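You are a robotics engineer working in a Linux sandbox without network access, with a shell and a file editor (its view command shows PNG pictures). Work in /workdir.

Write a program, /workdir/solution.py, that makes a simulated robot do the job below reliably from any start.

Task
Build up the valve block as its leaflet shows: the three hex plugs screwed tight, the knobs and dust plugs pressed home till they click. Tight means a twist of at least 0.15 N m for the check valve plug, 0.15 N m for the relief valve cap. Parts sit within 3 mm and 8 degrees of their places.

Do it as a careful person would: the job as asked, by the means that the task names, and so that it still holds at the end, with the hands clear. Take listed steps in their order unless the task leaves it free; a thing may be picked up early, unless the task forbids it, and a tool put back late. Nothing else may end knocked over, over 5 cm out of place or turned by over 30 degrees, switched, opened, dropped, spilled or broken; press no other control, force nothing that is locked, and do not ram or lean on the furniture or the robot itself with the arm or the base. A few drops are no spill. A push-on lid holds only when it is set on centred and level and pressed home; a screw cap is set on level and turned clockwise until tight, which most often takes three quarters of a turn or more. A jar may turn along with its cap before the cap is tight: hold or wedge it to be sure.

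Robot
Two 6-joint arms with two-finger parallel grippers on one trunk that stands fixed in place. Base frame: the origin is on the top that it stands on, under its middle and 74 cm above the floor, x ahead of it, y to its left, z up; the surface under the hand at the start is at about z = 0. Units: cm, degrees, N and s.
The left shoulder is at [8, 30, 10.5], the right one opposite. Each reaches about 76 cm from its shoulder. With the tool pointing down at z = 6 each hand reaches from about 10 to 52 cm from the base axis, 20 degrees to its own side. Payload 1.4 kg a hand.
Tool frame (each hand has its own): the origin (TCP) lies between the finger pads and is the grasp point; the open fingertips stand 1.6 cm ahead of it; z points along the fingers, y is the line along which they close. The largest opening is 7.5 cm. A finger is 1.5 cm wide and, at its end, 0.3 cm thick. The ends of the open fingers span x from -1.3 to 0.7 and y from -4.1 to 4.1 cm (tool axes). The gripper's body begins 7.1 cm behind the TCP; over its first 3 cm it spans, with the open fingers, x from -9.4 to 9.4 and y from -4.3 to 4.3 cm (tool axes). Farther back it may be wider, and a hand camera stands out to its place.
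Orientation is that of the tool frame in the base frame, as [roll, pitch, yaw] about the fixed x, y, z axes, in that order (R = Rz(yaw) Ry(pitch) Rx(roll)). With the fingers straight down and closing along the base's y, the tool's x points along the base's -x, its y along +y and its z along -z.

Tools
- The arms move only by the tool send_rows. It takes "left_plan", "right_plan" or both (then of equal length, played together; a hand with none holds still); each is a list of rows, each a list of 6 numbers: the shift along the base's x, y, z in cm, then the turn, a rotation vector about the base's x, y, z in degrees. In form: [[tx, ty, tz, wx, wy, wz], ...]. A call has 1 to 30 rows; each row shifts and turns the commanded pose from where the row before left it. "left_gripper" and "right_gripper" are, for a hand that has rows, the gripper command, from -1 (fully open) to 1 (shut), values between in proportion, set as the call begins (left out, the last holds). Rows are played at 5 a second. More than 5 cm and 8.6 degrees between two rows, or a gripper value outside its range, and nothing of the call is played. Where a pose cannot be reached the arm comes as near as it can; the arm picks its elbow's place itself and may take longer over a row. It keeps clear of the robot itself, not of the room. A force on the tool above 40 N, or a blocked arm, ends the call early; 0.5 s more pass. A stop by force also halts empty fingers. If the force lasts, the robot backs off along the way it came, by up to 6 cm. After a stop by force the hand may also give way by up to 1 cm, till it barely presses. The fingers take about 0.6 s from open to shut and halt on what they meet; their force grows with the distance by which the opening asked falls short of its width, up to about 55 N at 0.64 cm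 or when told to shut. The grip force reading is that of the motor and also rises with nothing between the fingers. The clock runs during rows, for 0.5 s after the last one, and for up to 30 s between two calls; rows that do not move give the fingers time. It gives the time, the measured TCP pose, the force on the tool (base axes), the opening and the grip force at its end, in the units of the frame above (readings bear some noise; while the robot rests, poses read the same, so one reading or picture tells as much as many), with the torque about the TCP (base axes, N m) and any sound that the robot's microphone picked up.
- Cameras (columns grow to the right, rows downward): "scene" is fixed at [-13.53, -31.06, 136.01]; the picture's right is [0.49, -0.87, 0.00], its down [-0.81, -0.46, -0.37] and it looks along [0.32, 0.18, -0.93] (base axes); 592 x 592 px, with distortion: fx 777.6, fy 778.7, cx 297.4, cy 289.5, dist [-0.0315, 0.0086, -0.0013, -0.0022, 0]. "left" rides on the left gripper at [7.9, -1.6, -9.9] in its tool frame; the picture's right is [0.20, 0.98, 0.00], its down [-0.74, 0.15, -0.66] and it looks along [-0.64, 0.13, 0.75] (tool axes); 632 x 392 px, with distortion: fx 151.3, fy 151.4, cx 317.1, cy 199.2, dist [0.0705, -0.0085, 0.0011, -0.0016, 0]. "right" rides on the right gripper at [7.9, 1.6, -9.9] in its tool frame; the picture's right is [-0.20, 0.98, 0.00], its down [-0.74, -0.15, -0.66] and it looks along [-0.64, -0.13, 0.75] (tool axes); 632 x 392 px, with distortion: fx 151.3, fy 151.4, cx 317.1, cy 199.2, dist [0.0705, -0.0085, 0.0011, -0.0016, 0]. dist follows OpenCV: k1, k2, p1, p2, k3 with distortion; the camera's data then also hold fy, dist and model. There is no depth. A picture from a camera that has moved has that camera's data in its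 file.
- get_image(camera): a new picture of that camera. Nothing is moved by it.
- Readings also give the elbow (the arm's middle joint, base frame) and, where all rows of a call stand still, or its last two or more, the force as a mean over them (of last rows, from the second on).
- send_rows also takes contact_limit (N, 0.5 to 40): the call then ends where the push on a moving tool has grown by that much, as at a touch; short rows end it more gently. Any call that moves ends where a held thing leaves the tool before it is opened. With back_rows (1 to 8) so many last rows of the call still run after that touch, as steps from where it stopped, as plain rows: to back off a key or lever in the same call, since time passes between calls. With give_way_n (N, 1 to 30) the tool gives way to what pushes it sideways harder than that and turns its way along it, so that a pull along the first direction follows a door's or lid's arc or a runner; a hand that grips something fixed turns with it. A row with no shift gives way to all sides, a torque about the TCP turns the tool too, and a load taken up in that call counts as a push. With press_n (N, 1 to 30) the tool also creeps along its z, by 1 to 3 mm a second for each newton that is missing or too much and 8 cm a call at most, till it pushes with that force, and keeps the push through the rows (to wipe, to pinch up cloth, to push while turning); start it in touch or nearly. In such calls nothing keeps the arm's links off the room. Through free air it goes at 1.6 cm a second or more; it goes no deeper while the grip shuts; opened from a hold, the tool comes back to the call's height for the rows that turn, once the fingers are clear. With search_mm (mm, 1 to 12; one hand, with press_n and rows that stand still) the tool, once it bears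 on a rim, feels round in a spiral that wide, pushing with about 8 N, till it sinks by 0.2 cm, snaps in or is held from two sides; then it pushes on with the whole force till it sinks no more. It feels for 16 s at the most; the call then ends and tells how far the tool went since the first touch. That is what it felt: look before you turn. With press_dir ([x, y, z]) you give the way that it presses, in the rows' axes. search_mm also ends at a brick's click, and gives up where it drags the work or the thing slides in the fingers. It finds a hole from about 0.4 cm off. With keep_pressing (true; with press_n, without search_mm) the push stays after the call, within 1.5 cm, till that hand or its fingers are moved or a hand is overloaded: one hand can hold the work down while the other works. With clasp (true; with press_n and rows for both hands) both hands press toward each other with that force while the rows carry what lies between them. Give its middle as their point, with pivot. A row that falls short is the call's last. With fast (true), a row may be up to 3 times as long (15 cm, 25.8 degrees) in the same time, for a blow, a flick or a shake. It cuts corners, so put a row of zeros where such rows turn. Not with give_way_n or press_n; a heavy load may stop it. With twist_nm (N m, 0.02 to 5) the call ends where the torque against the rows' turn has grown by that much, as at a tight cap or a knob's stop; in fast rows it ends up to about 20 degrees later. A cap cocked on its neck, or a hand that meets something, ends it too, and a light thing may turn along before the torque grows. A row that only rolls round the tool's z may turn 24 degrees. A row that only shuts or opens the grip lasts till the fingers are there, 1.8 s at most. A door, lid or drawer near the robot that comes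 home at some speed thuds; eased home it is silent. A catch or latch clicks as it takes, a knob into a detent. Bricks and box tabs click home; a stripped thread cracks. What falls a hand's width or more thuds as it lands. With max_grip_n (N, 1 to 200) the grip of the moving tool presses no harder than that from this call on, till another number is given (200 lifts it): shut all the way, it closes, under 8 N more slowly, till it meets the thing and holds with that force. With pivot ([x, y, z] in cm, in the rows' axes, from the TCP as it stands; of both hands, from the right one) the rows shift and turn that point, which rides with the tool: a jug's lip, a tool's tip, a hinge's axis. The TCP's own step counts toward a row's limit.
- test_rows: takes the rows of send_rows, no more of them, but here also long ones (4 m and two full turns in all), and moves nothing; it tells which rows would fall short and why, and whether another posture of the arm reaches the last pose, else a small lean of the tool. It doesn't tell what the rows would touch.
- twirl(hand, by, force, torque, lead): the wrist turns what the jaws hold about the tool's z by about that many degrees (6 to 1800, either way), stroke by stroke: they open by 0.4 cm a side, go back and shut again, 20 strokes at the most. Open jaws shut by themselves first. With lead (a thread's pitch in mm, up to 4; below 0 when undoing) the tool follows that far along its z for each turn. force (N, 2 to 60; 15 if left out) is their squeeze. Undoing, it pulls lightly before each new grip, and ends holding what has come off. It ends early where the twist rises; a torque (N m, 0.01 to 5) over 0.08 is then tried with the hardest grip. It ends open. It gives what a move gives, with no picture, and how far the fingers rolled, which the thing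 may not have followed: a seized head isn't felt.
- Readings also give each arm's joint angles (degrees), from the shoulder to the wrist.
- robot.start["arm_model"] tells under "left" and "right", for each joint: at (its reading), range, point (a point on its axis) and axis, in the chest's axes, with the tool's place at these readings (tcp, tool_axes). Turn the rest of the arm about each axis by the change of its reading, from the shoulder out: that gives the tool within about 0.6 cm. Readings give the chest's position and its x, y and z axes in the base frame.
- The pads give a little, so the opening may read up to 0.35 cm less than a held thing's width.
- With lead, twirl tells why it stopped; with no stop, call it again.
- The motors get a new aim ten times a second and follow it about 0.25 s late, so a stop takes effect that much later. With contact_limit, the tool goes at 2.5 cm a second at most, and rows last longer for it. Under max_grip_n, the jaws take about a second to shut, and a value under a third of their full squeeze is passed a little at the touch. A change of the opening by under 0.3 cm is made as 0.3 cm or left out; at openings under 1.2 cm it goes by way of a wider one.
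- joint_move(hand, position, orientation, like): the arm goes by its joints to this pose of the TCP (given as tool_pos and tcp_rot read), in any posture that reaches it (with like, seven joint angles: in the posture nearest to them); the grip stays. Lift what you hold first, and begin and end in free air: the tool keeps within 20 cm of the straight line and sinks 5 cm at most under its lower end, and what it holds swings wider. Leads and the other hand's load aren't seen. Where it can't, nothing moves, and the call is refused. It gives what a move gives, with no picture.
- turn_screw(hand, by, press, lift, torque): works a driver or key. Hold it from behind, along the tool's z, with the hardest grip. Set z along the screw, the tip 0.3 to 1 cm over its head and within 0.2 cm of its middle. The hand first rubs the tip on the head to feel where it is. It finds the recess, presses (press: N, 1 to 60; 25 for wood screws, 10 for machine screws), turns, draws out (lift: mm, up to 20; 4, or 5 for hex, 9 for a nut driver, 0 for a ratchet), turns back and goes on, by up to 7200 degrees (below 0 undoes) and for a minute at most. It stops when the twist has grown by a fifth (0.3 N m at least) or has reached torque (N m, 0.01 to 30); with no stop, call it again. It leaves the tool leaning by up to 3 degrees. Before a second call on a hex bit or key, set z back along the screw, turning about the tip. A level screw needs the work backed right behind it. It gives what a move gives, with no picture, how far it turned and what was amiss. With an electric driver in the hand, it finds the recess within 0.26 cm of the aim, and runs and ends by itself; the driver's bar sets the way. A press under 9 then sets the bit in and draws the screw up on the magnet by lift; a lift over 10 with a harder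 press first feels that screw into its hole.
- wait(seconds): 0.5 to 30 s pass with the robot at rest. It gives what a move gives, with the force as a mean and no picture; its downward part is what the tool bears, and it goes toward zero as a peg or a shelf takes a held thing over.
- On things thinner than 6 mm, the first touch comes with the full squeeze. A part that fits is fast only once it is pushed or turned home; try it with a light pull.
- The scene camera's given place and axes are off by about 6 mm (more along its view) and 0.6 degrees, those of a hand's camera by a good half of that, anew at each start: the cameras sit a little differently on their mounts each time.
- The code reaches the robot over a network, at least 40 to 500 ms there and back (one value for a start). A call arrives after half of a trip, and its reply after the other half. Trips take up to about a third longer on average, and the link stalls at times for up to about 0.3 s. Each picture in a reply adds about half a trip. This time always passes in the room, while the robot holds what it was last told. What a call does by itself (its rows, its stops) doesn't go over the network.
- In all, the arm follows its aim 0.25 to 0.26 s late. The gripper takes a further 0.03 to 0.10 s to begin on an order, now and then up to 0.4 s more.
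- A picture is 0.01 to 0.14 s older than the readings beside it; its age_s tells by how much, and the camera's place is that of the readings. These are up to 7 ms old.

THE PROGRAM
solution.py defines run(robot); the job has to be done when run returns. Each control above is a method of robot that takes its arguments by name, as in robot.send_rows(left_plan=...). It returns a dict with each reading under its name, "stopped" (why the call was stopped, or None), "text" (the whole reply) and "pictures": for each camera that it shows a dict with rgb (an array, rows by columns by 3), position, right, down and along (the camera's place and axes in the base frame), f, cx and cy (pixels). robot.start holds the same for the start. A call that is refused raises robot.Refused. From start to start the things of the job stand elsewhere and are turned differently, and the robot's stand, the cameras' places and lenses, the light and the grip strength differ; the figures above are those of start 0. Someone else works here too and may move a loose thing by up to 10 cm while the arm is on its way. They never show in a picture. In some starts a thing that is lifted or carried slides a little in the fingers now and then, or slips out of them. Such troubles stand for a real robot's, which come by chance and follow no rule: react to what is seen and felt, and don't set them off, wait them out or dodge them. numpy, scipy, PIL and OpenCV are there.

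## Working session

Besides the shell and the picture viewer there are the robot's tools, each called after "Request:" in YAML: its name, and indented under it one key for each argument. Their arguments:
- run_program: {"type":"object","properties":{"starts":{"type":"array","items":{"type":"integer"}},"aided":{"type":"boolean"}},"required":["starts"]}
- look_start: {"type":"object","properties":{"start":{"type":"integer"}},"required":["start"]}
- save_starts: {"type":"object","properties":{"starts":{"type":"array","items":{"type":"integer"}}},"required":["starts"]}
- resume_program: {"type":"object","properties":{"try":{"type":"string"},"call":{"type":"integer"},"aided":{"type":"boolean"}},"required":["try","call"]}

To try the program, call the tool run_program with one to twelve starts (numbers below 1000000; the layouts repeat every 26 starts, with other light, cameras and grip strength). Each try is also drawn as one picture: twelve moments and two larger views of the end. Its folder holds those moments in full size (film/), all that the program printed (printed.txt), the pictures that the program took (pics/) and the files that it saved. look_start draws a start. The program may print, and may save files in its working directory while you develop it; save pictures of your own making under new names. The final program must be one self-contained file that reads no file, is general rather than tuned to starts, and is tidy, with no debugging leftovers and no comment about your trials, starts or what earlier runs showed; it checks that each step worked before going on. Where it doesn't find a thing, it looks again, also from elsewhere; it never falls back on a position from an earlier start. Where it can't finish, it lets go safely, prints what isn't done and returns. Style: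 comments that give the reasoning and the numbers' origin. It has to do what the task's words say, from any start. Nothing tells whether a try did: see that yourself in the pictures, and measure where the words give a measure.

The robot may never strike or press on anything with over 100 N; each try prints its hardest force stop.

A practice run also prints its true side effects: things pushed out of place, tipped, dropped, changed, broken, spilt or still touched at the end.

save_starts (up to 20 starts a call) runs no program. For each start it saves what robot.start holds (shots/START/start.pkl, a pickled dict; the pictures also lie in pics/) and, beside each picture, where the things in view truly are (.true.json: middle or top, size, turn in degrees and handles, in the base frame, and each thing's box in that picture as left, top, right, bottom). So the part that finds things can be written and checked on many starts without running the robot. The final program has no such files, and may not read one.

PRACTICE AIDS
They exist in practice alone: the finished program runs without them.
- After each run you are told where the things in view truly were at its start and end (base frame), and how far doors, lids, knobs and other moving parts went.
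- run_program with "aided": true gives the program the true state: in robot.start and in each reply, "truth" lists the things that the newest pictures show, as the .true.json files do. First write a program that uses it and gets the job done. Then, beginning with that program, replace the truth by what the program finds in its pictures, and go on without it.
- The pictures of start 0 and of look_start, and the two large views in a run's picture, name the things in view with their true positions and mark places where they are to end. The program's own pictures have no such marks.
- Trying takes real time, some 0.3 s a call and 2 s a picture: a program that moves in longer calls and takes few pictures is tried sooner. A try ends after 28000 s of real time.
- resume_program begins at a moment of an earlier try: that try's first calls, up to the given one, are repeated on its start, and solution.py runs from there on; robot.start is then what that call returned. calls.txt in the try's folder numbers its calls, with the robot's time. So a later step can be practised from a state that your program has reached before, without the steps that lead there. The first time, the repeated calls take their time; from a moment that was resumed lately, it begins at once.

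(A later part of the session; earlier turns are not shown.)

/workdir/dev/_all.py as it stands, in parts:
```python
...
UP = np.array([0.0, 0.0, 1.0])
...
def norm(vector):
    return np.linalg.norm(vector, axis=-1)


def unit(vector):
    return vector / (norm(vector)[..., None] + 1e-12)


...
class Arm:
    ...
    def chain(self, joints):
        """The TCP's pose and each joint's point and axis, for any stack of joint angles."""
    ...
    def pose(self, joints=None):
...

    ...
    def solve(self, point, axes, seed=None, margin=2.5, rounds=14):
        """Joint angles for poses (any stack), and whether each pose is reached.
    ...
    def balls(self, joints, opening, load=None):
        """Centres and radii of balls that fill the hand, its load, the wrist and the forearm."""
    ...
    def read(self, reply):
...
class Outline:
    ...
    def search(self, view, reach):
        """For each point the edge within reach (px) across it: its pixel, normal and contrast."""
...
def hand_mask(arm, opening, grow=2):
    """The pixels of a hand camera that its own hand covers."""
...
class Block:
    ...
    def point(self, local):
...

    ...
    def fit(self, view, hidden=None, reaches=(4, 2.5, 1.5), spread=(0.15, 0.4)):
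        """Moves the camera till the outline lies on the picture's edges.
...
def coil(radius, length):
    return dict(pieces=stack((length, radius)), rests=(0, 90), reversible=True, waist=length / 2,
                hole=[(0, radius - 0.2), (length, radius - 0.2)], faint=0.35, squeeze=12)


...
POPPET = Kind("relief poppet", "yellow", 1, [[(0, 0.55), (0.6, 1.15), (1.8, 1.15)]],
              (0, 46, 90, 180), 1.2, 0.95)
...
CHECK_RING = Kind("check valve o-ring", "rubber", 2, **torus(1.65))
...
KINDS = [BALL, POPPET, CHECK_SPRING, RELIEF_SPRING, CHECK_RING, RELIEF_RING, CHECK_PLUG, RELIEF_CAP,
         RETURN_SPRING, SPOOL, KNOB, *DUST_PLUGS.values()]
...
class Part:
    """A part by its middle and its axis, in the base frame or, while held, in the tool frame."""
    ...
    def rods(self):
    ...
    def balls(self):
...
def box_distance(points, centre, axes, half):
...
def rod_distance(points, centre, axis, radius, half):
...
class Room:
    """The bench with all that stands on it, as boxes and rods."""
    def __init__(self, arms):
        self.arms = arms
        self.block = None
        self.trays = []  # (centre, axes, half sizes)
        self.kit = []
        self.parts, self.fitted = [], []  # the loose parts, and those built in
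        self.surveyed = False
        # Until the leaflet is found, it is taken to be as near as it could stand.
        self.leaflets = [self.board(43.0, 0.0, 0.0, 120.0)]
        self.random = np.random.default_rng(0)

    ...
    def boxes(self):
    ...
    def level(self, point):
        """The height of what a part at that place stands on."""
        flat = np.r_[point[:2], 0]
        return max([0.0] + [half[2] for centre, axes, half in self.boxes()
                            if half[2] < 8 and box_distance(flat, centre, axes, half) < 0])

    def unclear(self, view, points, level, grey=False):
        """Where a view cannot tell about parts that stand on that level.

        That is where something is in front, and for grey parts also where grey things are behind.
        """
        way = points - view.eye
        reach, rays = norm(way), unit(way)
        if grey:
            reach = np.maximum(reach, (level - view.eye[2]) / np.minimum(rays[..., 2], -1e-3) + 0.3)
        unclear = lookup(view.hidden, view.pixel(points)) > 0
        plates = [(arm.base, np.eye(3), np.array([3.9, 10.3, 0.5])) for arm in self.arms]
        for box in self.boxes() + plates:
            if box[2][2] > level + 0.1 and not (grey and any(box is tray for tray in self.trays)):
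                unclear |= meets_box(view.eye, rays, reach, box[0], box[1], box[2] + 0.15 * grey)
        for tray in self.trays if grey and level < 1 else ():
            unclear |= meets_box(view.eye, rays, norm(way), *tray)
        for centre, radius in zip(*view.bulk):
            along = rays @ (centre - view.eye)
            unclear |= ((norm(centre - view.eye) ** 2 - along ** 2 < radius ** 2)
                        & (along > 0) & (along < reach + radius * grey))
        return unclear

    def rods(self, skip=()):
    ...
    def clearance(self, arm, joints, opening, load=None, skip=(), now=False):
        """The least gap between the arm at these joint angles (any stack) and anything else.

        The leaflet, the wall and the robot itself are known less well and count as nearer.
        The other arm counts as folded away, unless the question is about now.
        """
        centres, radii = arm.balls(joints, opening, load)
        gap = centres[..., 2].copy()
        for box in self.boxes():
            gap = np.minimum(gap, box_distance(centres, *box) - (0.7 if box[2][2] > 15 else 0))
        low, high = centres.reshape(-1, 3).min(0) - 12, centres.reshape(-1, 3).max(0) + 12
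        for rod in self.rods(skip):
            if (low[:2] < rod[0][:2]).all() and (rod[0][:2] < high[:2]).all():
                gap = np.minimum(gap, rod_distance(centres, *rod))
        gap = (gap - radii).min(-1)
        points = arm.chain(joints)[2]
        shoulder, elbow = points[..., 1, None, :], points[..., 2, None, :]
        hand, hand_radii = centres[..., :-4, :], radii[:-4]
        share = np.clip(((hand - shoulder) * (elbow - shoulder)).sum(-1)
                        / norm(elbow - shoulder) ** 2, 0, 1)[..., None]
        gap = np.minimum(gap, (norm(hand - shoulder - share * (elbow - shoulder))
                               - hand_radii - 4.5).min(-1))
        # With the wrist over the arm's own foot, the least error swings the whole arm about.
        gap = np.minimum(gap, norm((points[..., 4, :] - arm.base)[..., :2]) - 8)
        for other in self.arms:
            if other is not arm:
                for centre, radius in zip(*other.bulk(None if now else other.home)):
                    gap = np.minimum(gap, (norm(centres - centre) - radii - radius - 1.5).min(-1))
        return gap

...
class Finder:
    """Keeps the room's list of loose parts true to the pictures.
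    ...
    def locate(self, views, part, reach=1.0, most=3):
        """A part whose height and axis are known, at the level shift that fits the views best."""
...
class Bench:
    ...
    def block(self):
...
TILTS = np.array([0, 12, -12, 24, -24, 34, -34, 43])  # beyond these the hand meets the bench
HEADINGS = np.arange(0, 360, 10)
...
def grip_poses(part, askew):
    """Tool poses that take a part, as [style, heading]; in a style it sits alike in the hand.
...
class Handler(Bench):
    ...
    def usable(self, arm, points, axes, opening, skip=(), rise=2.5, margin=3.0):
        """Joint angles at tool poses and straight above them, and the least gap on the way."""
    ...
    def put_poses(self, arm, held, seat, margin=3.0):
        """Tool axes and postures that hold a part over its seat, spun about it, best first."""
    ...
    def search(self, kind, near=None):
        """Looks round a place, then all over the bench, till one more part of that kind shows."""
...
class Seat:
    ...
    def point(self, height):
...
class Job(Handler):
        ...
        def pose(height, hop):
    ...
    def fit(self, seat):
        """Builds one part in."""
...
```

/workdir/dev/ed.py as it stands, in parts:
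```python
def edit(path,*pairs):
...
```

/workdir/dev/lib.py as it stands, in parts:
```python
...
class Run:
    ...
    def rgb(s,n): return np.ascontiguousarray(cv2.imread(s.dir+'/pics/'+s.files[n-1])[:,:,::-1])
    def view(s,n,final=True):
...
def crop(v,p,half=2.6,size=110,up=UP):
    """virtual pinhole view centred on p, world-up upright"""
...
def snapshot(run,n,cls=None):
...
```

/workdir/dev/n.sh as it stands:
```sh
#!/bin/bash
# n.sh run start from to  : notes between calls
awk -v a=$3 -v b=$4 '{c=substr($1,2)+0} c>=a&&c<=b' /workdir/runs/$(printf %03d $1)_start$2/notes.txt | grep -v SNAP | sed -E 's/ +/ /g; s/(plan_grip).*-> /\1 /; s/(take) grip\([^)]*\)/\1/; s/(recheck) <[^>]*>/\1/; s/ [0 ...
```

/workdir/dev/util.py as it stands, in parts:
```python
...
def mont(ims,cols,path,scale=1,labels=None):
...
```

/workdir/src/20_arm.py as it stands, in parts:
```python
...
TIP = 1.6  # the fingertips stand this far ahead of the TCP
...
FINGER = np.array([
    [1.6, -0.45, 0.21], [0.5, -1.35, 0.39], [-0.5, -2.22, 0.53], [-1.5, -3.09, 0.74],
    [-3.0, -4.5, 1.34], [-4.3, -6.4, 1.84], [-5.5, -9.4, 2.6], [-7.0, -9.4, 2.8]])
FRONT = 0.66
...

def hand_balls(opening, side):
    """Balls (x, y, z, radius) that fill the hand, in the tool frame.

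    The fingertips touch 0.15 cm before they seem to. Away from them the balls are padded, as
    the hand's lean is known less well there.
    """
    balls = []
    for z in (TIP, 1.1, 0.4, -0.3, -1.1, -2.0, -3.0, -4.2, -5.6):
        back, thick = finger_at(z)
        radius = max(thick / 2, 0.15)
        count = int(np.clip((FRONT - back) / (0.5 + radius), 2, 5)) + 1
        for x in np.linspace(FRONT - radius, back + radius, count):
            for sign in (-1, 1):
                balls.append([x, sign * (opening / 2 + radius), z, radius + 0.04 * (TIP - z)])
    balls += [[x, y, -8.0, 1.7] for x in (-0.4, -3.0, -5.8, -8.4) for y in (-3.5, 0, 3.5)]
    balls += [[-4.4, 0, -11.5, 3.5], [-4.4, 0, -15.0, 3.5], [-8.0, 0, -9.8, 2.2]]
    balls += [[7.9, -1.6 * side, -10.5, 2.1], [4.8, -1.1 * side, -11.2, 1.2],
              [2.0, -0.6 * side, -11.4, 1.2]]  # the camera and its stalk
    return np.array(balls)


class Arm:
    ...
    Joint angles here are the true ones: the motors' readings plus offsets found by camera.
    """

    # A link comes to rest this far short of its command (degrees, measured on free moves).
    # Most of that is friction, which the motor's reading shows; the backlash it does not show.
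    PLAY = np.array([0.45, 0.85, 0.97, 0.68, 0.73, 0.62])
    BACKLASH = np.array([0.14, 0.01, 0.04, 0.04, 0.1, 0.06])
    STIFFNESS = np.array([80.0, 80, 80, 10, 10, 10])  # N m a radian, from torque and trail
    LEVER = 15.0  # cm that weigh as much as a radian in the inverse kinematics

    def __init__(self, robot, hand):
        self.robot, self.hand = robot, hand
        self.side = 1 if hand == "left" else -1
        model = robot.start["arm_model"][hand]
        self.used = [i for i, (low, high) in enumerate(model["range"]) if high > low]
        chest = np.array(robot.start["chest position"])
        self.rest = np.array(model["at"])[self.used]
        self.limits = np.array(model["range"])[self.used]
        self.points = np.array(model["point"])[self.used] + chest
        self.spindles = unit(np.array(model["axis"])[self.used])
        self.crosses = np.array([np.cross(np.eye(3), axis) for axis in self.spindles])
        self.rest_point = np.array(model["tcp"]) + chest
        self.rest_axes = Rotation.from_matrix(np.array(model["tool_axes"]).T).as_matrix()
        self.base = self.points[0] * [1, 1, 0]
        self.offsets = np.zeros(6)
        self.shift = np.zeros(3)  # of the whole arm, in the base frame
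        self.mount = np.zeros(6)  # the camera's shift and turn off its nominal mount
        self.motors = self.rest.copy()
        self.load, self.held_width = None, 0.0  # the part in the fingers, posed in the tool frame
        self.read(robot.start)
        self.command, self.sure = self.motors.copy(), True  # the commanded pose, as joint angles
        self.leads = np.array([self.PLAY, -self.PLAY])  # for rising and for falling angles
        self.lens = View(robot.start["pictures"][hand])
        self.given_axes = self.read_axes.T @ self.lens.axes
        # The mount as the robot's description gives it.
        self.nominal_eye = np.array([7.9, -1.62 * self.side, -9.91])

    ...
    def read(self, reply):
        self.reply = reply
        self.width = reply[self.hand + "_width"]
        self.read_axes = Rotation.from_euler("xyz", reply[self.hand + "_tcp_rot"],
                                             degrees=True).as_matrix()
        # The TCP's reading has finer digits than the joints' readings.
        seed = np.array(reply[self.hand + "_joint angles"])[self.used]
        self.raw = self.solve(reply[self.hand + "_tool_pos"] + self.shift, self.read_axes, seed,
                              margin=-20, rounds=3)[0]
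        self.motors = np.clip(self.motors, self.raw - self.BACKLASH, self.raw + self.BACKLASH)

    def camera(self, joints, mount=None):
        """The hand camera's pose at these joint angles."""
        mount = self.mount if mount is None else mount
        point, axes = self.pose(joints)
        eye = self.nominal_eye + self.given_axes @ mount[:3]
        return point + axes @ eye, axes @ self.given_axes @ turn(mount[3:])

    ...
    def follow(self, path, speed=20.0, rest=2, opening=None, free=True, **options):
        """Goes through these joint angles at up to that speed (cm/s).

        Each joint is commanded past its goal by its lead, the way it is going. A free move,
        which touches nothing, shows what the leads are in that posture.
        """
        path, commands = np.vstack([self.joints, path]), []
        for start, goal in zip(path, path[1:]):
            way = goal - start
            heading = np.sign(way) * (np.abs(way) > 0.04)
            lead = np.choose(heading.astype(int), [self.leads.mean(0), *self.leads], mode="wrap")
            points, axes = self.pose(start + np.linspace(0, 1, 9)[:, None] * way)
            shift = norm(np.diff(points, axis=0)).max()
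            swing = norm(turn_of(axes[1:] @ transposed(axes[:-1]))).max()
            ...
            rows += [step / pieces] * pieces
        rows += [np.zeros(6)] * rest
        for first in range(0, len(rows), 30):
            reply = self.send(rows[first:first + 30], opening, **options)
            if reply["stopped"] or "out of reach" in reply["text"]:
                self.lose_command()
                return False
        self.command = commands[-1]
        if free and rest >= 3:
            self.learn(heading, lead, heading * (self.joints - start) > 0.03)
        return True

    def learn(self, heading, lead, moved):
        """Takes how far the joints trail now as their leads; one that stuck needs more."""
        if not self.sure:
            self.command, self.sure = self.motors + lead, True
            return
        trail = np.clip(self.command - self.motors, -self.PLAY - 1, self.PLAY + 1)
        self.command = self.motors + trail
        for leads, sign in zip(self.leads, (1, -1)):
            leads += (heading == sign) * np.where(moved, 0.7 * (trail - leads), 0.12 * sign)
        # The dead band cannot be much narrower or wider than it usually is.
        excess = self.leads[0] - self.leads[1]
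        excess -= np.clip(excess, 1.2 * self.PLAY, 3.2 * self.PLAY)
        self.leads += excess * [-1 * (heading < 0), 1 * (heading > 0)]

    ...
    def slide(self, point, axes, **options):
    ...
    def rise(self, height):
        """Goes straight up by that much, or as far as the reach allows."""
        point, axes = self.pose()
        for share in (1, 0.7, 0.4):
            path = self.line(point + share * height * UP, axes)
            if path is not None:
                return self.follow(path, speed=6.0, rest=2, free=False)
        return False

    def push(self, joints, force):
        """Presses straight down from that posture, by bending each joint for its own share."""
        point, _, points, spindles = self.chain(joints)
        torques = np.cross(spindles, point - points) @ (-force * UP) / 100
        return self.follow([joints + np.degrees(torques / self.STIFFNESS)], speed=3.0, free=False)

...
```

```bash
cd /workdir && for s in 106 110 117 118; do ls -l --time-style=+%T runs/028_start$s/snap_* runs/028_start$s/notes.txt | awk '{print $6}' | sort | sed -n '1p;$p' | tr '\n' ' '; done; echo; dev/n.sh 28 117 128 172 | grep -v "FIT\|lower"; dev/n.sh 28 115 128 150| grep -v "FIT\|lower"; cd dev; python - <<'E'
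from lib import *
ims=[];lab=[]
for s,ns in ((117,(41,42,43,44,46,47)),(115,(42,43,44,45)),(106,(35,36))):
    r=Run((28,s))
    for n in ns: ims.append(cv2.resize(r.rgb(n)[135:225,270:370],None,fx=2.1,fy=2.1,interpolation=cv2.INTER_CUBIC)); lab.append(f'{s} {n}')
mont(ims,6,'../v/a.png',1,lab)
E
```

```text
21:55:53 22:35:15 21:55:57 22:07:45 21:55:30 22:13:25 21:55:55 21:56:07 
[129 p41] recheck pic41 -> <relief spring [13.61 15.37 1.35] t0 g5.0 m0.63> | truth-belief [-0.51 -0.17 0.05] tilt 0
[129 p41] plan_grip grip(right tilt 0 op 3.5 direct True q [79. 54. 46. 80. 90. 39.]) | 
[141 p42] in_hand right pic42 -> <relief spring [-0.47 0. 2.02] t180 g4.3 m0.72> | shift [-0.44 0. -0. ]
[141 p42] take <relief spring [13.61 15.37 1.35] t0 g5.0 m0.63> -> None | pic42 w 2.06 truth-belief(tool) [ 0.58 -0.14 -0.31] tilt 1
[144 p43] hover right [relief spring +0.0] -> [0.07 0.01 0.03] | pic43 w 2.06 truth-belief(tool) [ 0.91 0.09 -0.96] tilt 0
[153 p43] height -1.48 [ 23.78 -20.2 5.02] [1.9, 0.0, 5.6] 
[156 p44] fit [relief spring +0.0] -> None | pic44 truth [0.15 0.18 2.9 ] tilt 54
[156 p44] plan_grip grip(right tilt 0 op 3.1 direct True q [63. 50. 50. 80. 90. 3.]) | 
[158 p45] recheck pic45 -> <check spring [27.53 8.71 2.8 ] t0 g3.4 m0.63> | truth-belief [-0.33 -0.21 -0. ] tilt 0
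[158 p45] plan_grip grip(right tilt 0 op 3.1 direct True q [62. 51. 49. 80. 90. 2.]) | 
[167 p46] in_hand right pic46 -> <check spring [ 0. -0. 2.08] t180 g2.7 m0.68> | shift [ 0.04 -0. -0. ]
[167 p46] take <check spring [27.53 8.71 2.8 ] t0 g3.4 m0.63> -> None | pic46 w 1.66 truth-belief(tool) [ 0.45 -0.11 0. ] tilt 1
[170 p47] hover right [check spring +6.6] -> [0.04 0.02 0.01] | pic47 w 1.66 truth-belief(tool) [ 0.52 0.11 -0.44] tilt 1
[128 p40] hover right [steel ball -6.6] -> [0.03 0.03 0.05] | pic40 w 1.75 truth-belief(tool) [ 0.42 -0.05 -0.16] tilt 1
[132 p40] height -0.58 [ 23.68 -16.65 5.92] [0.4, 0.2, 0.5] 
[135 p41] fit [steel ball -6.6] -> None | pic41 truth [-0.11 -0.15 0. ] tilt 15
[135 p41] plan_grip grip(right tilt 0 op 3.5 direct True q [ 72. 12. 113. 55. 90. 2.]) | 
[137 p42] recheck pic42 -> <relief spring [14.11 -4.06 1.35] t0 g5.3 m0.68> | truth-belief [-0.11 -0.34 0.05] tilt 0
[137 p42] plan_grip grip(right tilt 0 op 3.5 direct True q [ 72. 12. 113. 55. 90. 2.]) | 
[143 p43] in_hand right pic43 -> <relief spring [-0.16 0. 2.02] t180 g4.2 m0.67> | shift [-0.24 0. 0. ]
[143 p43] take <relief spring [14.11 -4.06 1.35] t0 g5.3 m0.68> -> None | pic43 w 2.08 truth-belief(tool) [ 0.4 0.02 -0.12] tilt 1
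[146 p44] hover right [relief spring +0.0] -> [ 0.05 -0. 0.04] | pic44 w 2.08 truth-belief(tool) [ 0.46 -0.05 -0.26] tilt 1
[149 p44] height -1.03 [23.78 -9.92 5.47] [1.1, 1.8, 8.3] 
```

View /workdir/v/a.png

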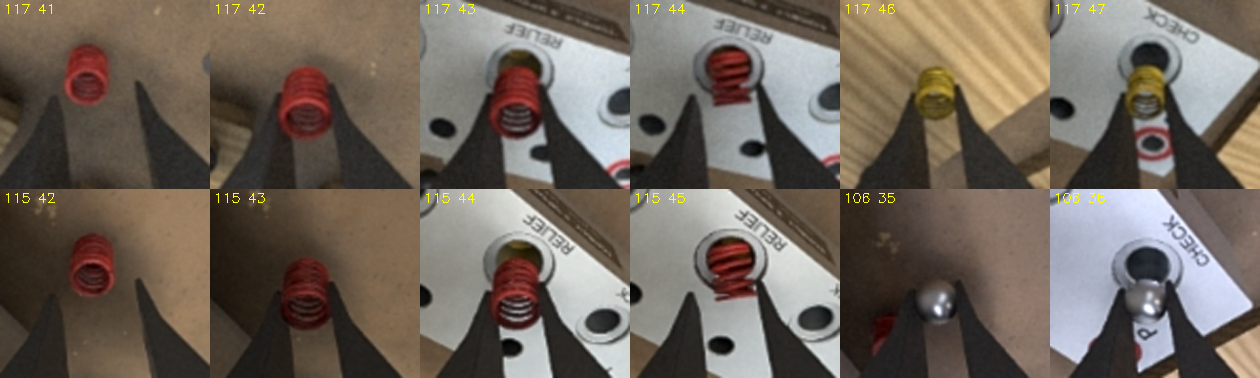

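```bash
cd /workdir/dev
python - <<'E'
from lib import *
import re,glob
for d in ['027_start3','028_start106','028_start110','028_start111','028_start115','028_start117']:
    r=Run(d); L=open(r.dir+'/notes.txt').read().split('\n'); out=[]; tk=None
    for l in L:
        m=re.search(r'(take|hover) .*pic(\d+) w [\d.]+ truth-belief\(tool\) \[(.*?)\]',l)
        if 'take' in l: tk=None
        if not m or 'o-ring' in l: continue
        v=np.array(m.group(3).split(),float); n=int(m.group(2)); dd=r.vd[n]; a=r.arms[dd['hand']]; p,A=a.pose(dd['motors']+a.offsets)
        if m.group(1)=='take': tk=(dd['hand'][0],norm((p-a.base)[:2]),v@A.T,A)
        elif tk: out.append((tk[0],tk[1],(tk[2]-tk[3]@v)[2],(tk[3]@v)[2])); tk=None
    print(d,'block',np.round(r.extra['block'],2),'off',{h[0]:o.round(1).tolist() for h,o in r.extra['offsets'].items()})
    for h in 'lr': print('  ',h,' '.join(f'{o[1]:.0f}:{o[2]:+.2f}/{o[3]:+.2f}' for o in sorted(out) if o[0]==h))
# misses of free moves
M=[];
for d in ['027_start3','028_start106','028_start110','028_start115','028_start117']:
    r=Run(d)
    for h,c,q0,path,q1,leads,rest in r.extra['moves']:
        if rest>=3 and c>62 and np.abs(path[-1]-q0).max()>5:
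            a=r.arms[h]; e=a.pose(q1)[0]-a.pose(path[-1])[0]; M.append(np.r_[norm(e[:2]),e[2],r.log[c-1][2][h+'_wrist_force'][2],np.abs(q1-path[-1]).max()])
M=np.array(M); print(len(M)); print(np.percentile(M,[0,1,10,50,90,97,99,100],axis=0))
E
```

```text
027_start3 block [26.1  -0.23  0.02] off {'l': [0.5, 0.0, 0.2, -3.7, 2.7, -3.3], 'r': [0.5, 0.2, 0.8, 2.4, 2.0, 0.7]}
   l 8:-0.35/+0.39 13:-0.14/+0.17 21:+0.06/-0.01 27:-0.02/+0.11 27:+0.03/-0.06 32:+0.13/-0.09 36:-0.04/+0.02 39:+0.08/-0.03 41:+0.03/+0.02
   r 21:-0.08/+0.07 26:-0.21/+0.21 31:+0.04/-0.04 33:+0.05/-0.15 36:-0.12/+0.05 43:+0.10/-0.22
028_start106 block [26.18 -5.14 -0.31] off {'l': [0.1, 0.6, 0.2, -1.6, -0.2, -1.9], 'r': [0.3, 0.2, 0.3, 0.7, 1.7, -1.3]}
   l 14:+0.09/+0.13 18:+0.00/+0.09 30:+0.42/-0.38 30:-0.34/+0.31 34:+0.32/-0.27 35:+0.16/-0.11 40:+0.48/-0.32 42:+0.18/-0.28
   r 16:-0.07/+0.09 17:+0.19/-0.12 24:-0.26/+0.22 24:-0.27/+0.24 24:-0.26/+0.34 24:-0.21/+0.20 24:-0.27/+0.17 28:+0.15/-0.16 30:-0.31/+0.30 33:+0.13/-0.19 42:-0.15/-0.12
028_start110 block [26.07 -0.19  0.21] off {'l': [0.3, 0.0, 0.2, -1.1, 0.5, -1.9], 'r': [0.2, 0.3, 0.5, 3.4, -0.1, 2.1]}
   l 10:+0.15/-0.09 24:+0.04/-0.03 30:+0.24/-0.27
   r 29:+0.01/-0.06 34:+0.04/-0.06 39:-0.09/+0.32
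028_start111 block [26.17  4.9  -0.19] off {'l': [-0.1, 0.5, 0.3, -1.4, -1.3, 1.1], 'r': [0.1, 0.7, 0.3, -0.4, 1.2, 2.5]}
   l 20:+0.13/-0.14 27:-0.31/+0.30 28:+0.37/-0.34 31:+0.30/-0.34 41:+0.37/-0.41
   r 30:-0.19/+0.20
028_start115 block [ 26.06 -10.07  -0.48] off {'l': [-0.1, 0.4, -0.0, 3.3, -1.6, 1.2], 'r': [0.1, 0.2, 0.0, -0.1, 1.6, 0.3]}
   l 21:+0.10/-0.08 24:+0.26/-0.26 40:+0.03/-0.12
   r 20:-0.08/+0.16 27:+0.09/-0.08 27:-0.14/+0.26
028_start117 block [ 26.15 -20.18   0.13] off {'l': [0.0, 0.2, -0.0, -3.1, 0.4, -0.4], 'r': [-0.2, 0.1, 0.1, 3.5, -0.5, -5.2]}
   l 
   r 30:-0.32/+0.31 40:+0.09/-0.19 41:-0.18/+0.06 41:+0.08/-0.13 44:-0.44/+0.43 46:-0.65/+0.96
456
[[ 0.01 -1.18 -3.9   0.1 ]
 [ 0.03 -0.64 -3.5   0.15]
 [ 0.06 -0.26 -2.3   0.26]
 [ 0.19  0.01 -0.6   0.57]
 [ 0.45  0.27  1.4   1.17]
 [ 0.6   0.48  1.8   1.54]
 [ 0.66  0.68  2.    1.94]
 [ 0.99  1.28  2.1   2.68]]
```

```bash
cd /workdir/dev && export OMP_NUM_THREADS=1; ./n.sh 28 115 261 273; ./n.sh 28 110 236 253; ls ../runs/028_start118/*.pkl; python - <<'E'
from lib import *
job,_=snapshot('028_start118',63) if os.path.exists('/workdir/runs/028_start118/snap_63.pkl') else snapshot('028_start118',int(sorted(glob.glob('/workdir/runs/028_start118/snap_*'))[0].split('_')[-1][:-4]))
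part=[p for p in job.room.parts if p.kind is POPPET][0]; print(part.centre,part.axis)
for p in job.room.parts:
    if norm(p.centre-part.centre)<14: print(p.kind.name,p.centre)
print([t[0] for t in job.room.trays])
pts,axes=grip_poses(part,False)
for arm in job.arms:
    j,g=job.usable(arm,pts.reshape(-1,3),axes.reshape(-1,3,3),3.0,[part]); g=g.reshape(pts.shape[:2])
    for t,row in zip(TILTS,g): print(arm.hand,t,{int(h):round(x,2) for h,x in zip(HEADINGS,row) if x>-1.0})
r=Run((28,118)); print([(e[0],e[2]['text'][:150]) for e in r.log[62:65]])
for d in sorted(glob.glob('/workdir/runs/02[78]_*')):
    r=Run(d.split('/')[-1]); F=np.array([r.log[c-1][2][h+'_wrist_force'] for h,c,q0,path,q1,leads,rest in r.extra['moves'] if rest>=3 and np.abs(path[-1]-q0).max()>5 and 'left_width' in r.log[c-1][2]]); print(d[-8:],np.percentile(norm(F),[50,90,100]),F[:,2].max())
E
```

```text
[261 p57] plan_grip grip(left tilt 25 op 1.8 direct True q [ 55. -5. 132. 60. 114. 16.]) | 
[264 p58] recheck pic58 -> <check valve o-ring [22.38 22.5 2.88] t0 g3.6 m0.64> | truth-belief [-0.08 -0.3 0.02] tilt 0
[265 p58] plan_grip grip(left tilt 25 op 1.8 direct True q [ 54. -6. 133. 60. 114. 16.]) | 
[272 p59] in_hand left pic59 -> <check valve o-ring [0.02 0.91 1.87] t155 g1.5 m0.43> | shift [ 0.06 -0.15 -0.07]
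[272 p59] take <check valve o-ring [22.38 22.5 2.88] t0 g3.6 m0.64> -> None | pic59 w 0.49 truth-belief(tool) [-0.2 -0.26 0.03] tilt 5
[272 p59] !! hover Trouble the check valve o-ring cannot be brought to its seat in this grip
[272 p59] RECOVER
[273 p59] !! set_down Trouble there is no place for the check valve o-ring
[273 p59] RECOVER
[237 p55] recheck pic55 -> <relief valve o-ring [ 34.55 -33.22 2.88] t0 g4.0 m0.65> | truth-belief [0.05 0.02 0.02] tilt 0
[237 p55] plan_grip grip(right tilt 25 op 1.8 direct True q [ 14. 7. 120. 50. 115. -6.]) | 
[244 p56] in_hand right pic56 -> <relief valve o-ring [-0.03 -1.23 2.11] t155 g2.5 m0.55> | shift [-0.06 0.07 -0.03]
[244 p56] take <relief valve o-ring [ 34.55 -33.22 2.88] t0 g4.0 m0.65> -> None | pic56 w 0.48 truth-belief(tool) [-0.05 -0.01 0.12] tilt 2
[247 p57] hover right [relief valve o-ring +0.0] -> [-0.2 0.11 -0.03] | pic57 w 0.48 truth-belief(tool) [-0.1 0.05 0.15] tilt 2
[250 p57] height 0.03 [23.7 -0.14 6.53] [-0.6, 0.3, 2.7] 
[250 p57] lower right [relief valve o-ring +0.0] -> [-0.2 0.11 -0.03] | 
[253 p58] fit [relief valve o-ring +0.0] -> None | pic58 truth [ 1.23 -0.4 0.32] tilt 0
[253 p58] FIT [check valve o-ring +6.6] cpu 23
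../runs/028_start118/log.pkl
../runs/028_start118/snap_64.pkl
[14.94 27.11  0.9 ] [0. 0. 1.]
check valve o-ring [22.46 34.46  2.88]
relief poppet [14.94 27.11  0.9 ]
[array([30.43, 27.46,  0.  ]), array([ 31.76, -24.95,   0.  ])]
left 0 {}
left 12 {}
left -12 {20: np.float64(-0.06), 30: np.float64(-0.44)}
left 24 {}
left -24 {10: np.float64(-0.69), 20: np.float64(-0.2), 30: np.float64(-0.2), 40: np.float64(-0.14), 50: np.float64(-0.49)}
left 34 {}
left -34 {0: np.float64(-0.63), 10: np.float64(-0.63)}
left 43 {}
right 0 {}
right 12 {}
right -12 {}
right 24 {}
right -24 {}
right 34 {}
right -34 {320: np.float64(-0.63)}
right 43 {}
[('send_rows', 'time: 153.0\nleft_tool_pos: [22.35, 39.52, 23.54]\nleft_tcp_rot: [-178.7, 26.4, -145.7]\nleft_wrist_force: [0.5, -0.4, -1.0]\nleft_mean force: [0.5, -0.61'), ('get_image', 'taken'), ('send_rows', 'time: 170.2\nleft_tool_pos: [22.35, 39.54, 23.67]\nleft_tcp_rot: [-178.7, 26.6, -145.6]\nleft_wrist_force: [1.1, 0.4, -1.6]\nleft_torque: [0.02, -0.03, 0.')]
7_start3 [2.81 4.47 5.92] 2.1
start106 [2.67 3.96 5.07] 1.8
start110 [2.83 4.56 6.64] 2.0
start111 [ 2.64  4.53 26.94] 26.1
start115 [2.49 4.46 4.98] 2.4
start117 [2.66 4.19 6.25] 2.1
start118 [2.77 4.71 5.62] 2.1
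```

```bash
cd /workdir/dev && export OMP_NUM_THREADS=1; python - <<'E'
from lib import *
job,_=snapshot('028_start118',64); room=job.room
part=[p for p in room.parts if p.kind is POPPET][0]
pts,axes=grip_poses(part,False); arm=job.arms[0]; print(arm.limits.T, arm.offsets, arm.points)
def comps(arm,joints,opening):
    c,r=arm.balls(joints,opening); o={}
    o['box']=min((box_distance(c,*b)-r).min() for b in room.boxes())
    g=np.array([(rod_distance(c,*rod)-r) for rod in room.rods([part])]); i,k=np.unravel_index(g.argmin(),g.shape); o[f'rod{i}_{k-len(c)}']=g.min()
    P=arm.chain(joints)[2]; s,e=P[1],P[2]; sh=np.clip((c[:-4]-s)@(e-s)/norm(e-s)**2,0,1)[:,None]; o['upper']=(norm(c[:-4]-s-sh*(e-s))-r[:-4]-4.5).min(); o['wrist']=norm((P[4]-arm.base)[:2])-8
    return {k:round(float(v),2) for k,v in o.items()}
for ti in (0,2,4,6):
    for h in (30,33,0,2,4,6,8,10):
        j,ok=arm.solve(pts[ti,h],axes[ti,h],margin=1.0)
        if ok: print(TILTS[ti],HEADINGS[h],j.round(0),comps(arm,j,3.0))
        else: print(TILTS[ti],HEADINGS[h],'unreached',j.round(0)) if h in (33,2) else None
job,_=snapshot('028_start115',260); seat=job.seats[0]; arm=job.arms[0]
held=Part(CHECK_RING,[0.02,0.91,1.87],[0,-np.sin(np.radians(25))*1,-np.cos(np.radians(25))])
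for s in (1,-1):
    held.axis[1]=s*0.4226
    print(s,len(job.put_poses(arm,held,seat,2.0)[0]))
E
```

```text
[[-148.  -88.    2.  -88.    2. -118.]
 [ 173.  118.  175.   88.  178.  118.]] [ 0.07  0.55  0.3   3.48 -0.62 -2.94] [[ 6.   30.    6.42]
 [ 8.   29.98 10.51]
 [19.1  29.85 34.47]
 [44.3  29.58 35.57]
 [48.22 29.54 28.15]
 [44.25 29.55 24.64]]
0 300 [ 35. -34. 151.  63.  90. -25.] {'box': 1.93, 'rod2_-7': -2.31, 'upper': -2.77, 'wrist': 8.95}
0 330 [ 24. -33. 150.  62.  90.  -6.] {'box': 2.02, 'rod2_-7': -2.4, 'upper': -6.1, 'wrist': 9.68}
0 0 [ 13. -33. 150.  63.  90.  13.] {'box': 2.25, 'rod2_-7': -2.4, 'upper': -2.17, 'wrist': 9.6}
0 20 [  7. -35. 151.  64.  90.  27.] {'box': 2.01, 'rod2_-7': 0.29, 'upper': -1.54, 'wrist': 9.1}
0 40 [  0. -37. 152.  65.  90.  40.] {'box': 1.9, 'rod2_-20': 0.29, 'upper': -2.74, 'wrist': 8.26}
0 60 [ -6. -41. 153.  68.  90.  54.] {'box': 2.04, 'rod2_-20': -0.54, 'upper': -3.46, 'wrist': 7.13}
0 80 [-10. -45. 155.  71.  90.  70.] {'box': 2.39, 'rod2_-20': -0.83, 'upper': -3.66, 'wrist': 5.76}
0 100 [-13. -51. 156.  75.  90.  87.] {'box': 2.41, 'rod2_-14': -1.7, 'upper': -4.45, 'wrist': 4.25}
-12 300 [ 41. -19. 147.  64.  94. -19.] {'box': 1.53, 'rod2_-7': -0.93, 'upper': -3.42, 'wrist': 12.11}
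-12 330 [ 25. -17. 145.  64.  91.  -4.] {'box': 1.42, 'rod2_-7': -0.93, 'upper': -4.88, 'wrist': 13.16}
-12 0 [ 10. -17. 145.  64.  88.  10.] {'box': 1.62, 'rod2_-7': -0.7, 'upper': -2.14, 'wrist': 13.05}
-12 20 [  0. -19. 147.  64.  86.  20.] {'box': 1.41, 'rod2_-7': 0.81, 'upper': -0.06, 'wrist': 12.33}
-12 40 [-10. -23. 149.  65.  84.  30.] {'box': 1.45, 'rod2_-20': 1.84, 'upper': -1.17, 'wrist': 11.12}
-12 60 [-20. -28. 151.  66.  82.  40.] {'box': 1.74, 'rod2_-20': 0.4, 'upper': -2.56, 'wrist': 9.45}
-12 80 [-30. -35. 154.  69.  81.  49.] {'box': 2.3, 'rod2_-20': -0.81, 'upper': -3.42, 'wrist': 7.38}
-12 100 [-40. -44. 157.  73.  80.  59.] {'box': 2.48, 'rod2_-17': -1.88, 'upper': -4.51, 'wrist': 4.96}
-24 300 [ 44.  -4. 142.  66.  96. -15.] {'box': 0.94, 'rod2_-7': 0.43, 'upper': -2.98, 'wrist': 14.91}
-24 330 [ 26.  -2. 139.  66.  92.  -3.] {'box': 0.8, 'rod2_-7': 0.56, 'upper': -3.07, 'wrist': 16.14}
-24 0 [  9.  -2. 140.  66.  87.   8.] {'box': 0.89, 'rod2_-7': 1.42, 'upper': -1.39, 'wrist': 16.01}
-24 20 [ -3.  -5. 142.  66.  83.  15.] {'box': 0.79, 'rod6_-23': -0.2, 'upper': 0.02, 'wrist': 15.17}
-24 40 [-15.  -8. 145.  65.  80.  23.] {'box': 0.87, 'rod6_-23': -0.14, 'upper': 0.48, 'wrist': 13.75}
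-24 60 [-28. -13. 149.  65.  78.  30.] {'box': 1.14, 'rod6_-24': -0.2, 'upper': -1.27, 'wrist': 11.79}
-24 80 [-41. -20. 153.  67.  75.  36.] {'box': 1.29, 'rod2_-20': -0.26, 'upper': -2.93, 'wrist': 9.35}
-24 100 [-57. -29. 157.  70.  74.  41.] {'box': 2.46, 'rod2_-20': -1.89, 'upper': -3.71, 'wrist': 6.5}
-34 300 [ 46.   7. 137.  68.  98. -12.] {'box': -0.63, 'rod2_-7': 1.97, 'upper': -2.18, 'wrist': 16.81}
-34 330 [ 27.  10. 135.  69.  92.  -3.] {'box': -0.63, 'rod2_-7': 2.64, 'upper': -1.75, 'wrist': 18.14}
-34 0 [  8.   9. 135.  69.  86.   6.] {'box': -0.63, 'rod6_-27': 1.61, 'upper': -0.57, 'wrist': 18.0}
-34 20 [ -5.   7. 138.  68.  82.  12.] {'box': -0.63, 'rod6_-23': -1.45, 'upper': 0.35, 'wrist': 17.09}
-34 40 [-18.   4. 141.  67.  78.  18.] {'box': -0.63, 'rod6_-23': -1.21, 'upper': 1.22, 'wrist': 15.56}
-34 60 [-32.  -1. 146.  66.  75.  24.] {'box': -0.63, 'rod6_-24': -1.76, 'upper': -0.04, 'wrist': 13.45}
-34 80 [-47.  -7. 151.  65.  72.  28.] {'box': -0.33, 'rod6_-26': 0.23, 'upper': -2.01, 'wrist': 10.85}
-34 100 [-64. -14. 156.  67.  71.  31.] {'box': 2.46, 'rod2_-20': -1.79, 'upper': -3.58, 'wrist': 7.83}
1 0
-1 0
```

```bash
cd /workdir/dev
export OMP_NUM_THREADS=1; cat > ring.py <<'E'
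from lib import *
import re,sys
ims=[];lab=[]
for d in sys.argv[1:]:
    r=Run(d); room=Room(list(r.arms.values())); room.block=r.block; room.surveyed=True; F=Finder(room)
    for l in open(r.dir+'/notes.txt'):
        m=re.search(r' fit \[(.*o-ring) ([-+\d.]+)\].*pic(\d+) truth \[(.*?)\] tilt (\d+)',l)
        if not m: continue
        k=[k for k in KINDS if k.name==m.group(1)][0]; n=int(m.group(3)); v=r.view(n); v.hidden=hand_mask(v.arm,v.opening); v.bulk=((),())
        f,ag,sh=r.block.fit(v,v.hidden); c=r.block.point([-2.4,float(m.group(2)),-0.24])
        p=F.locate([f],Part(k,c),1.5); p=F.locate([f],p,0.3)
        t=np.array(m.group(4).split(),float)[:2]+r.block.origin[:2]*0-(np.array([26.0,round(r.block.origin[1]/5)*5-0.2])-r.block.origin[:2])
        print(d[-3:],n,k.name[:6],'agree',ag,'meas',(p.centre-c)[:2],f'{norm(p.centre-c):.2f} m{p.match:.2f}','truth',t,'tilt',m.group(5),'cam',unit((f.eye-c)[:2]).round(1))
        ims.append(crop(f,c,3.0,125)); lab.append(f'{d[-3:]} {n} t{m.group(5)}')
mont(ims,8,'../v/a.png',1,lab)
E
python ring.py 027_start3 028_start106 028_start110 028_start111 028_start115
```

```text
rt3 56 relief agree 202 meas [0.08 0.04] 0.09 m0.78 truth [-0.1 -0.1] tilt 4 cam [-0.8 -0.6]
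rt3 60 check  agree 126 meas [ 0.06 -0.06] 0.08 m0.56 truth [0.  0.1] tilt 2 cam [-0.8  0.6]
rt3 64 check  agree 135 meas [0.08 0.06] 0.10 m0.55 truth [0. 0.] tilt 0 cam [-0.8 -0.6]
106 58 relief agree 186 meas [0.44 0.1 ] 0.45 m0.72 truth [ 0.4  -0.02] tilt 9 cam [-0.7 -0.7]
106 62 check  agree 139 meas [ 0.1 -0.1] 0.14 m0.57 truth [-0.03 -0.02] tilt 5 cam [-0.8  0.6]
106 66 check  agree 140 meas [0.6 0.1] 0.61 m0.49 truth [0.74 0.08] tilt 18 cam [-0.8 -0.6]
110 58 relief agree 198 meas [ 1.56 -0.28] 1.58 m0.67 truth [ 1.3  -0.39] tilt 0 cam [-0.7 -0.7]
110 62 check  agree 130 meas [ 0.04 -0.06] 0.07 m0.50 truth [0.02 0.01] tilt 1 cam [-0.8  0.6]
110 66 check  agree 136 meas [0.04 0.04] 0.06 m0.56 truth [-0.02  0.01] tilt 0 cam [-0.8 -0.6]
111 66 relief agree 205 meas [0.04 0.  ] 0.04 m0.77 truth [ 0.   -0.11] tilt 0 cam [-0.8 -0.6]
111 71 check  agree 191 meas [0.44 0.22] 0.49 m0.53 truth [0.48 0.19] tilt 13 cam [-0.6 -0.8]
115 57 relief agree 205 meas [0.16 0.4 ] 0.43 m0.40 truth [-0.5   0.18] tilt 49 cam [-0.9 -0.4]
```

View /workdir/v/a.png

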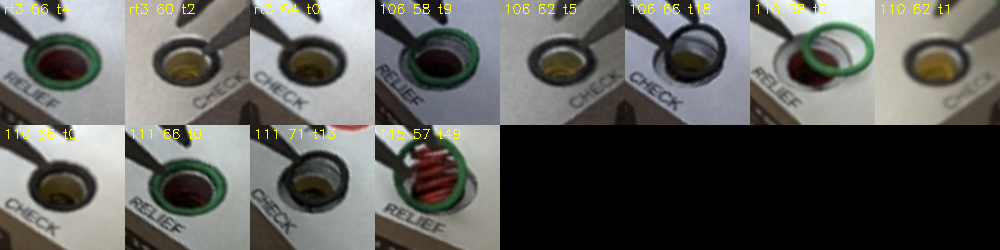

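```bash
cd /workdir/dev && cat ed.py | head -20 && cp -r ../src ../src_v1 && python - <<'E'
from ed import edit
edit('20',
('''        self.mount = np.zeros(6)  # the camera's''','''        self.local = np.zeros(3)  # the part of that shift which holds only where the hand is now
        self.mount = np.zeros(6)  # the camera's'''),
('''        self.read(robot.start)
''','''        self.heard = ""
        self.read(robot.start)
'''),
('''def hand_balls(opening, side):''','''def fingertips(opening):
    """The corners with which the fingertips touch, in the tool frame."""
    return np.array([[x, sign * (opening / 2 + 0.1), TIP + 0.15]
                     for x in (FRONT, FINGER[0, 1]) for sign in (-1, 1)])


def hand_balls(opening, side):'''),
('''        self.width = reply[self.hand + "_width"]
''','''        self.width = reply[self.hand + "_width"]
        self.force = np.array(reply[self.hand + "_wrist_force"])
        self.heard += reply.get("heard") or ""
'''),
('''    def camera(self, joints, mount=None):''','''    def correct(self, error):
        """Takes in that the hand is really that far from where it was thought to be."""
        self.shift, self.local = self.shift + error, self.local + error

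    def camera(self, joints, mount=None):'''),
('''        if free and rest >= 3:
            self.learn(heading, lead, heading * (self.joints - start) > 0.03)
        return True
''','''        if free and norm(self.force) > self.FRICTION:
            return norm(self.pose()[0] - self.pose(goal)[0]) < 0.5
        if free and rest >= 3:
            self.learn(heading, lead, heading * (self.joints - start) > 0.03, np.abs(way).max() > 8)
        return True
'''),
('''        which touches nothing, shows what the leads are in that posture.
''','''        which is to touch nothing, shows what the leads are in that posture. Tells whether the
        hand got there.
'''),
('''    def learn(self, heading, lead, moved):''','''        for leads, sign in zip(self.leads''','''    def learn(self, heading, lead, moved, far):
        """Takes how far the joints trail now as their leads; one that stuck needs more."""
        trail = self.command - self.motors
        if not self.sure or far and (np.abs(trail) > self.PLAY + 2.5).any():
            self.command, self.sure = self.motors + lead, True
            return
        trail = np.clip(trail, -self.PLAY - 1, self.PLAY + 1)
'''),
('''    LEVER = 15.0''','''    FRICTION = 7.5  # N: the most that the force reads in free air; of that, 2.5 N are upward
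    LEVER = 15.0'''),
('''    def push(self, joints, force):''','''    def feel(self, step, depth):
        """Goes down by steps till something bears the tool; tells whether anything did."""
        point, axes = self.pose()
        for drop in np.arange(step, depth, step):
            before = self.pose()[0][2]
            self.slide(point - drop * UP, axes, speed=3.0, rest=2, free=False)
            stuck = before - self.pose()[0][2] < 0.4 * step
            if self.force[2] > (3.5 if stuck else self.FRICTION):
                return True
        return False

    def push(self, joints, force):'''),
('''        """Goes straight up by that much, or as far as the reach allows."""
        point, axes = self.pose()
''','''        """Goes straight up by that much, or as far as the reach allows."""
        point, axes = self.pose()
'''),
)
edit('50',
('''        self.kit = []
''','''        self.kit, self.pegs = [], []
'''),
('''        flat = np.r_[point[:2], 0]
''','''    def unclear''','''        flat = np.asarray(point) * [1, 1, 0]
        return np.max([np.zeros(flat.shape[:-1])] + [
            half[2] * (box_distance(flat, centre, axes, half) < 0)
            for centre, axes, half in self.boxes() if half[2] < 8], axis=0)

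'''),
('''height of what a part at that place stands on."""''','''height of what a part at that place (any stack) stands on."""'''),
('''for arm in self.arms]
        for part in self.parts + self.fitted:''','''for arm in self.arms] + self.pegs
        for part in self.parts + self.fitted:'''),
('''- hand_radii - 4.5).min(-1))''','''- hand_radii - 3.3).min(-1))'''),
)
edit('40',('faint=0.35, squeeze=12)','faint=0.35, squeeze=20)'))
E
grep -n "def edit" -A14 ed.py | head -5; sed -n '/def follow/,/def line/p' ../src/20_arm.py | tail -32
```

```text
def edit(path,*pairs):
    path=path if path.startswith('/') else __import__('glob').glob('/workdir/src/'+path+'*')[0]
    s=open(path).read()
    for p in pairs:
        if len(p)==2:
            a,b=p; assert s.count(a)==1,(path,a,s.count(a)); s=s.replace(a,b)
        else:
            a,z,b=p; assert s.count(a)==1,(path,a,s.count(a)); i=s.index(a); j=s.index(z,i+1) if z else len(s); s=s[:i]+b+s[j:]
    open(path,'w').write(s)
1:def edit(path,*pairs):
2-    path=path if path.startswith('/') else __import__('glob').glob('/workdir/src/'+path+'*')[0]
3-    s=open(path).read()
4-    for p in pairs:
5-        if len(p)==2:
        rows = []
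        for step in self.rows_through(commands):  # a call's limits: 5 cm and 8.6 degrees a row
            pieces = int(max(norm(step[:3]) / 4.9, norm(step[3:]) / 8.5)) + 1
            rows += [step / pieces] * pieces
        rows += [np.zeros(6)] * rest
        for first in range(0, len(rows), 30):
            reply = self.send(rows[first:first + 30], opening, **options)
            if reply["stopped"] or "out of reach" in reply["text"]:
                self.lose_command()
                return False
        self.command = commands[-1]
        if free and norm(self.force) > self.FRICTION:
            return norm(self.pose()[0] - self.pose(goal)[0]) < 0.5
        if free and rest >= 3:
            self.learn(heading, lead, heading * (self.joints - start) > 0.03, np.abs(way).max() > 8)
        return True

    def learn(self, heading, lead, moved, far):
        """Takes how far the joints trail now as their leads; one that stuck needs more."""
        trail = self.command - self.motors
        if not self.sure or far and (np.abs(trail) > self.PLAY + 2.5).any():
            self.command, self.sure = self.motors + lead, True
            return
        trail = np.clip(trail, -self.PLAY - 1, self.PLAY + 1)
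        for leads, sign in zip(self.leads, (1, -1)):
            leads += (heading == sign) * np.where(moved, 0.7 * (trail - leads), 0.12 * sign)
        # The dead band cannot be much narrower or wider than it usually is.
        excess = self.leads[0] - self.leads[1]
        excess -= np.clip(excess, 1.2 * self.PLAY, 3.2 * self.PLAY)
        self.leads += excess * [-1 * (heading < 0), 1 * (heading > 0)]

    def line(self, point, axes, seed=None):
```

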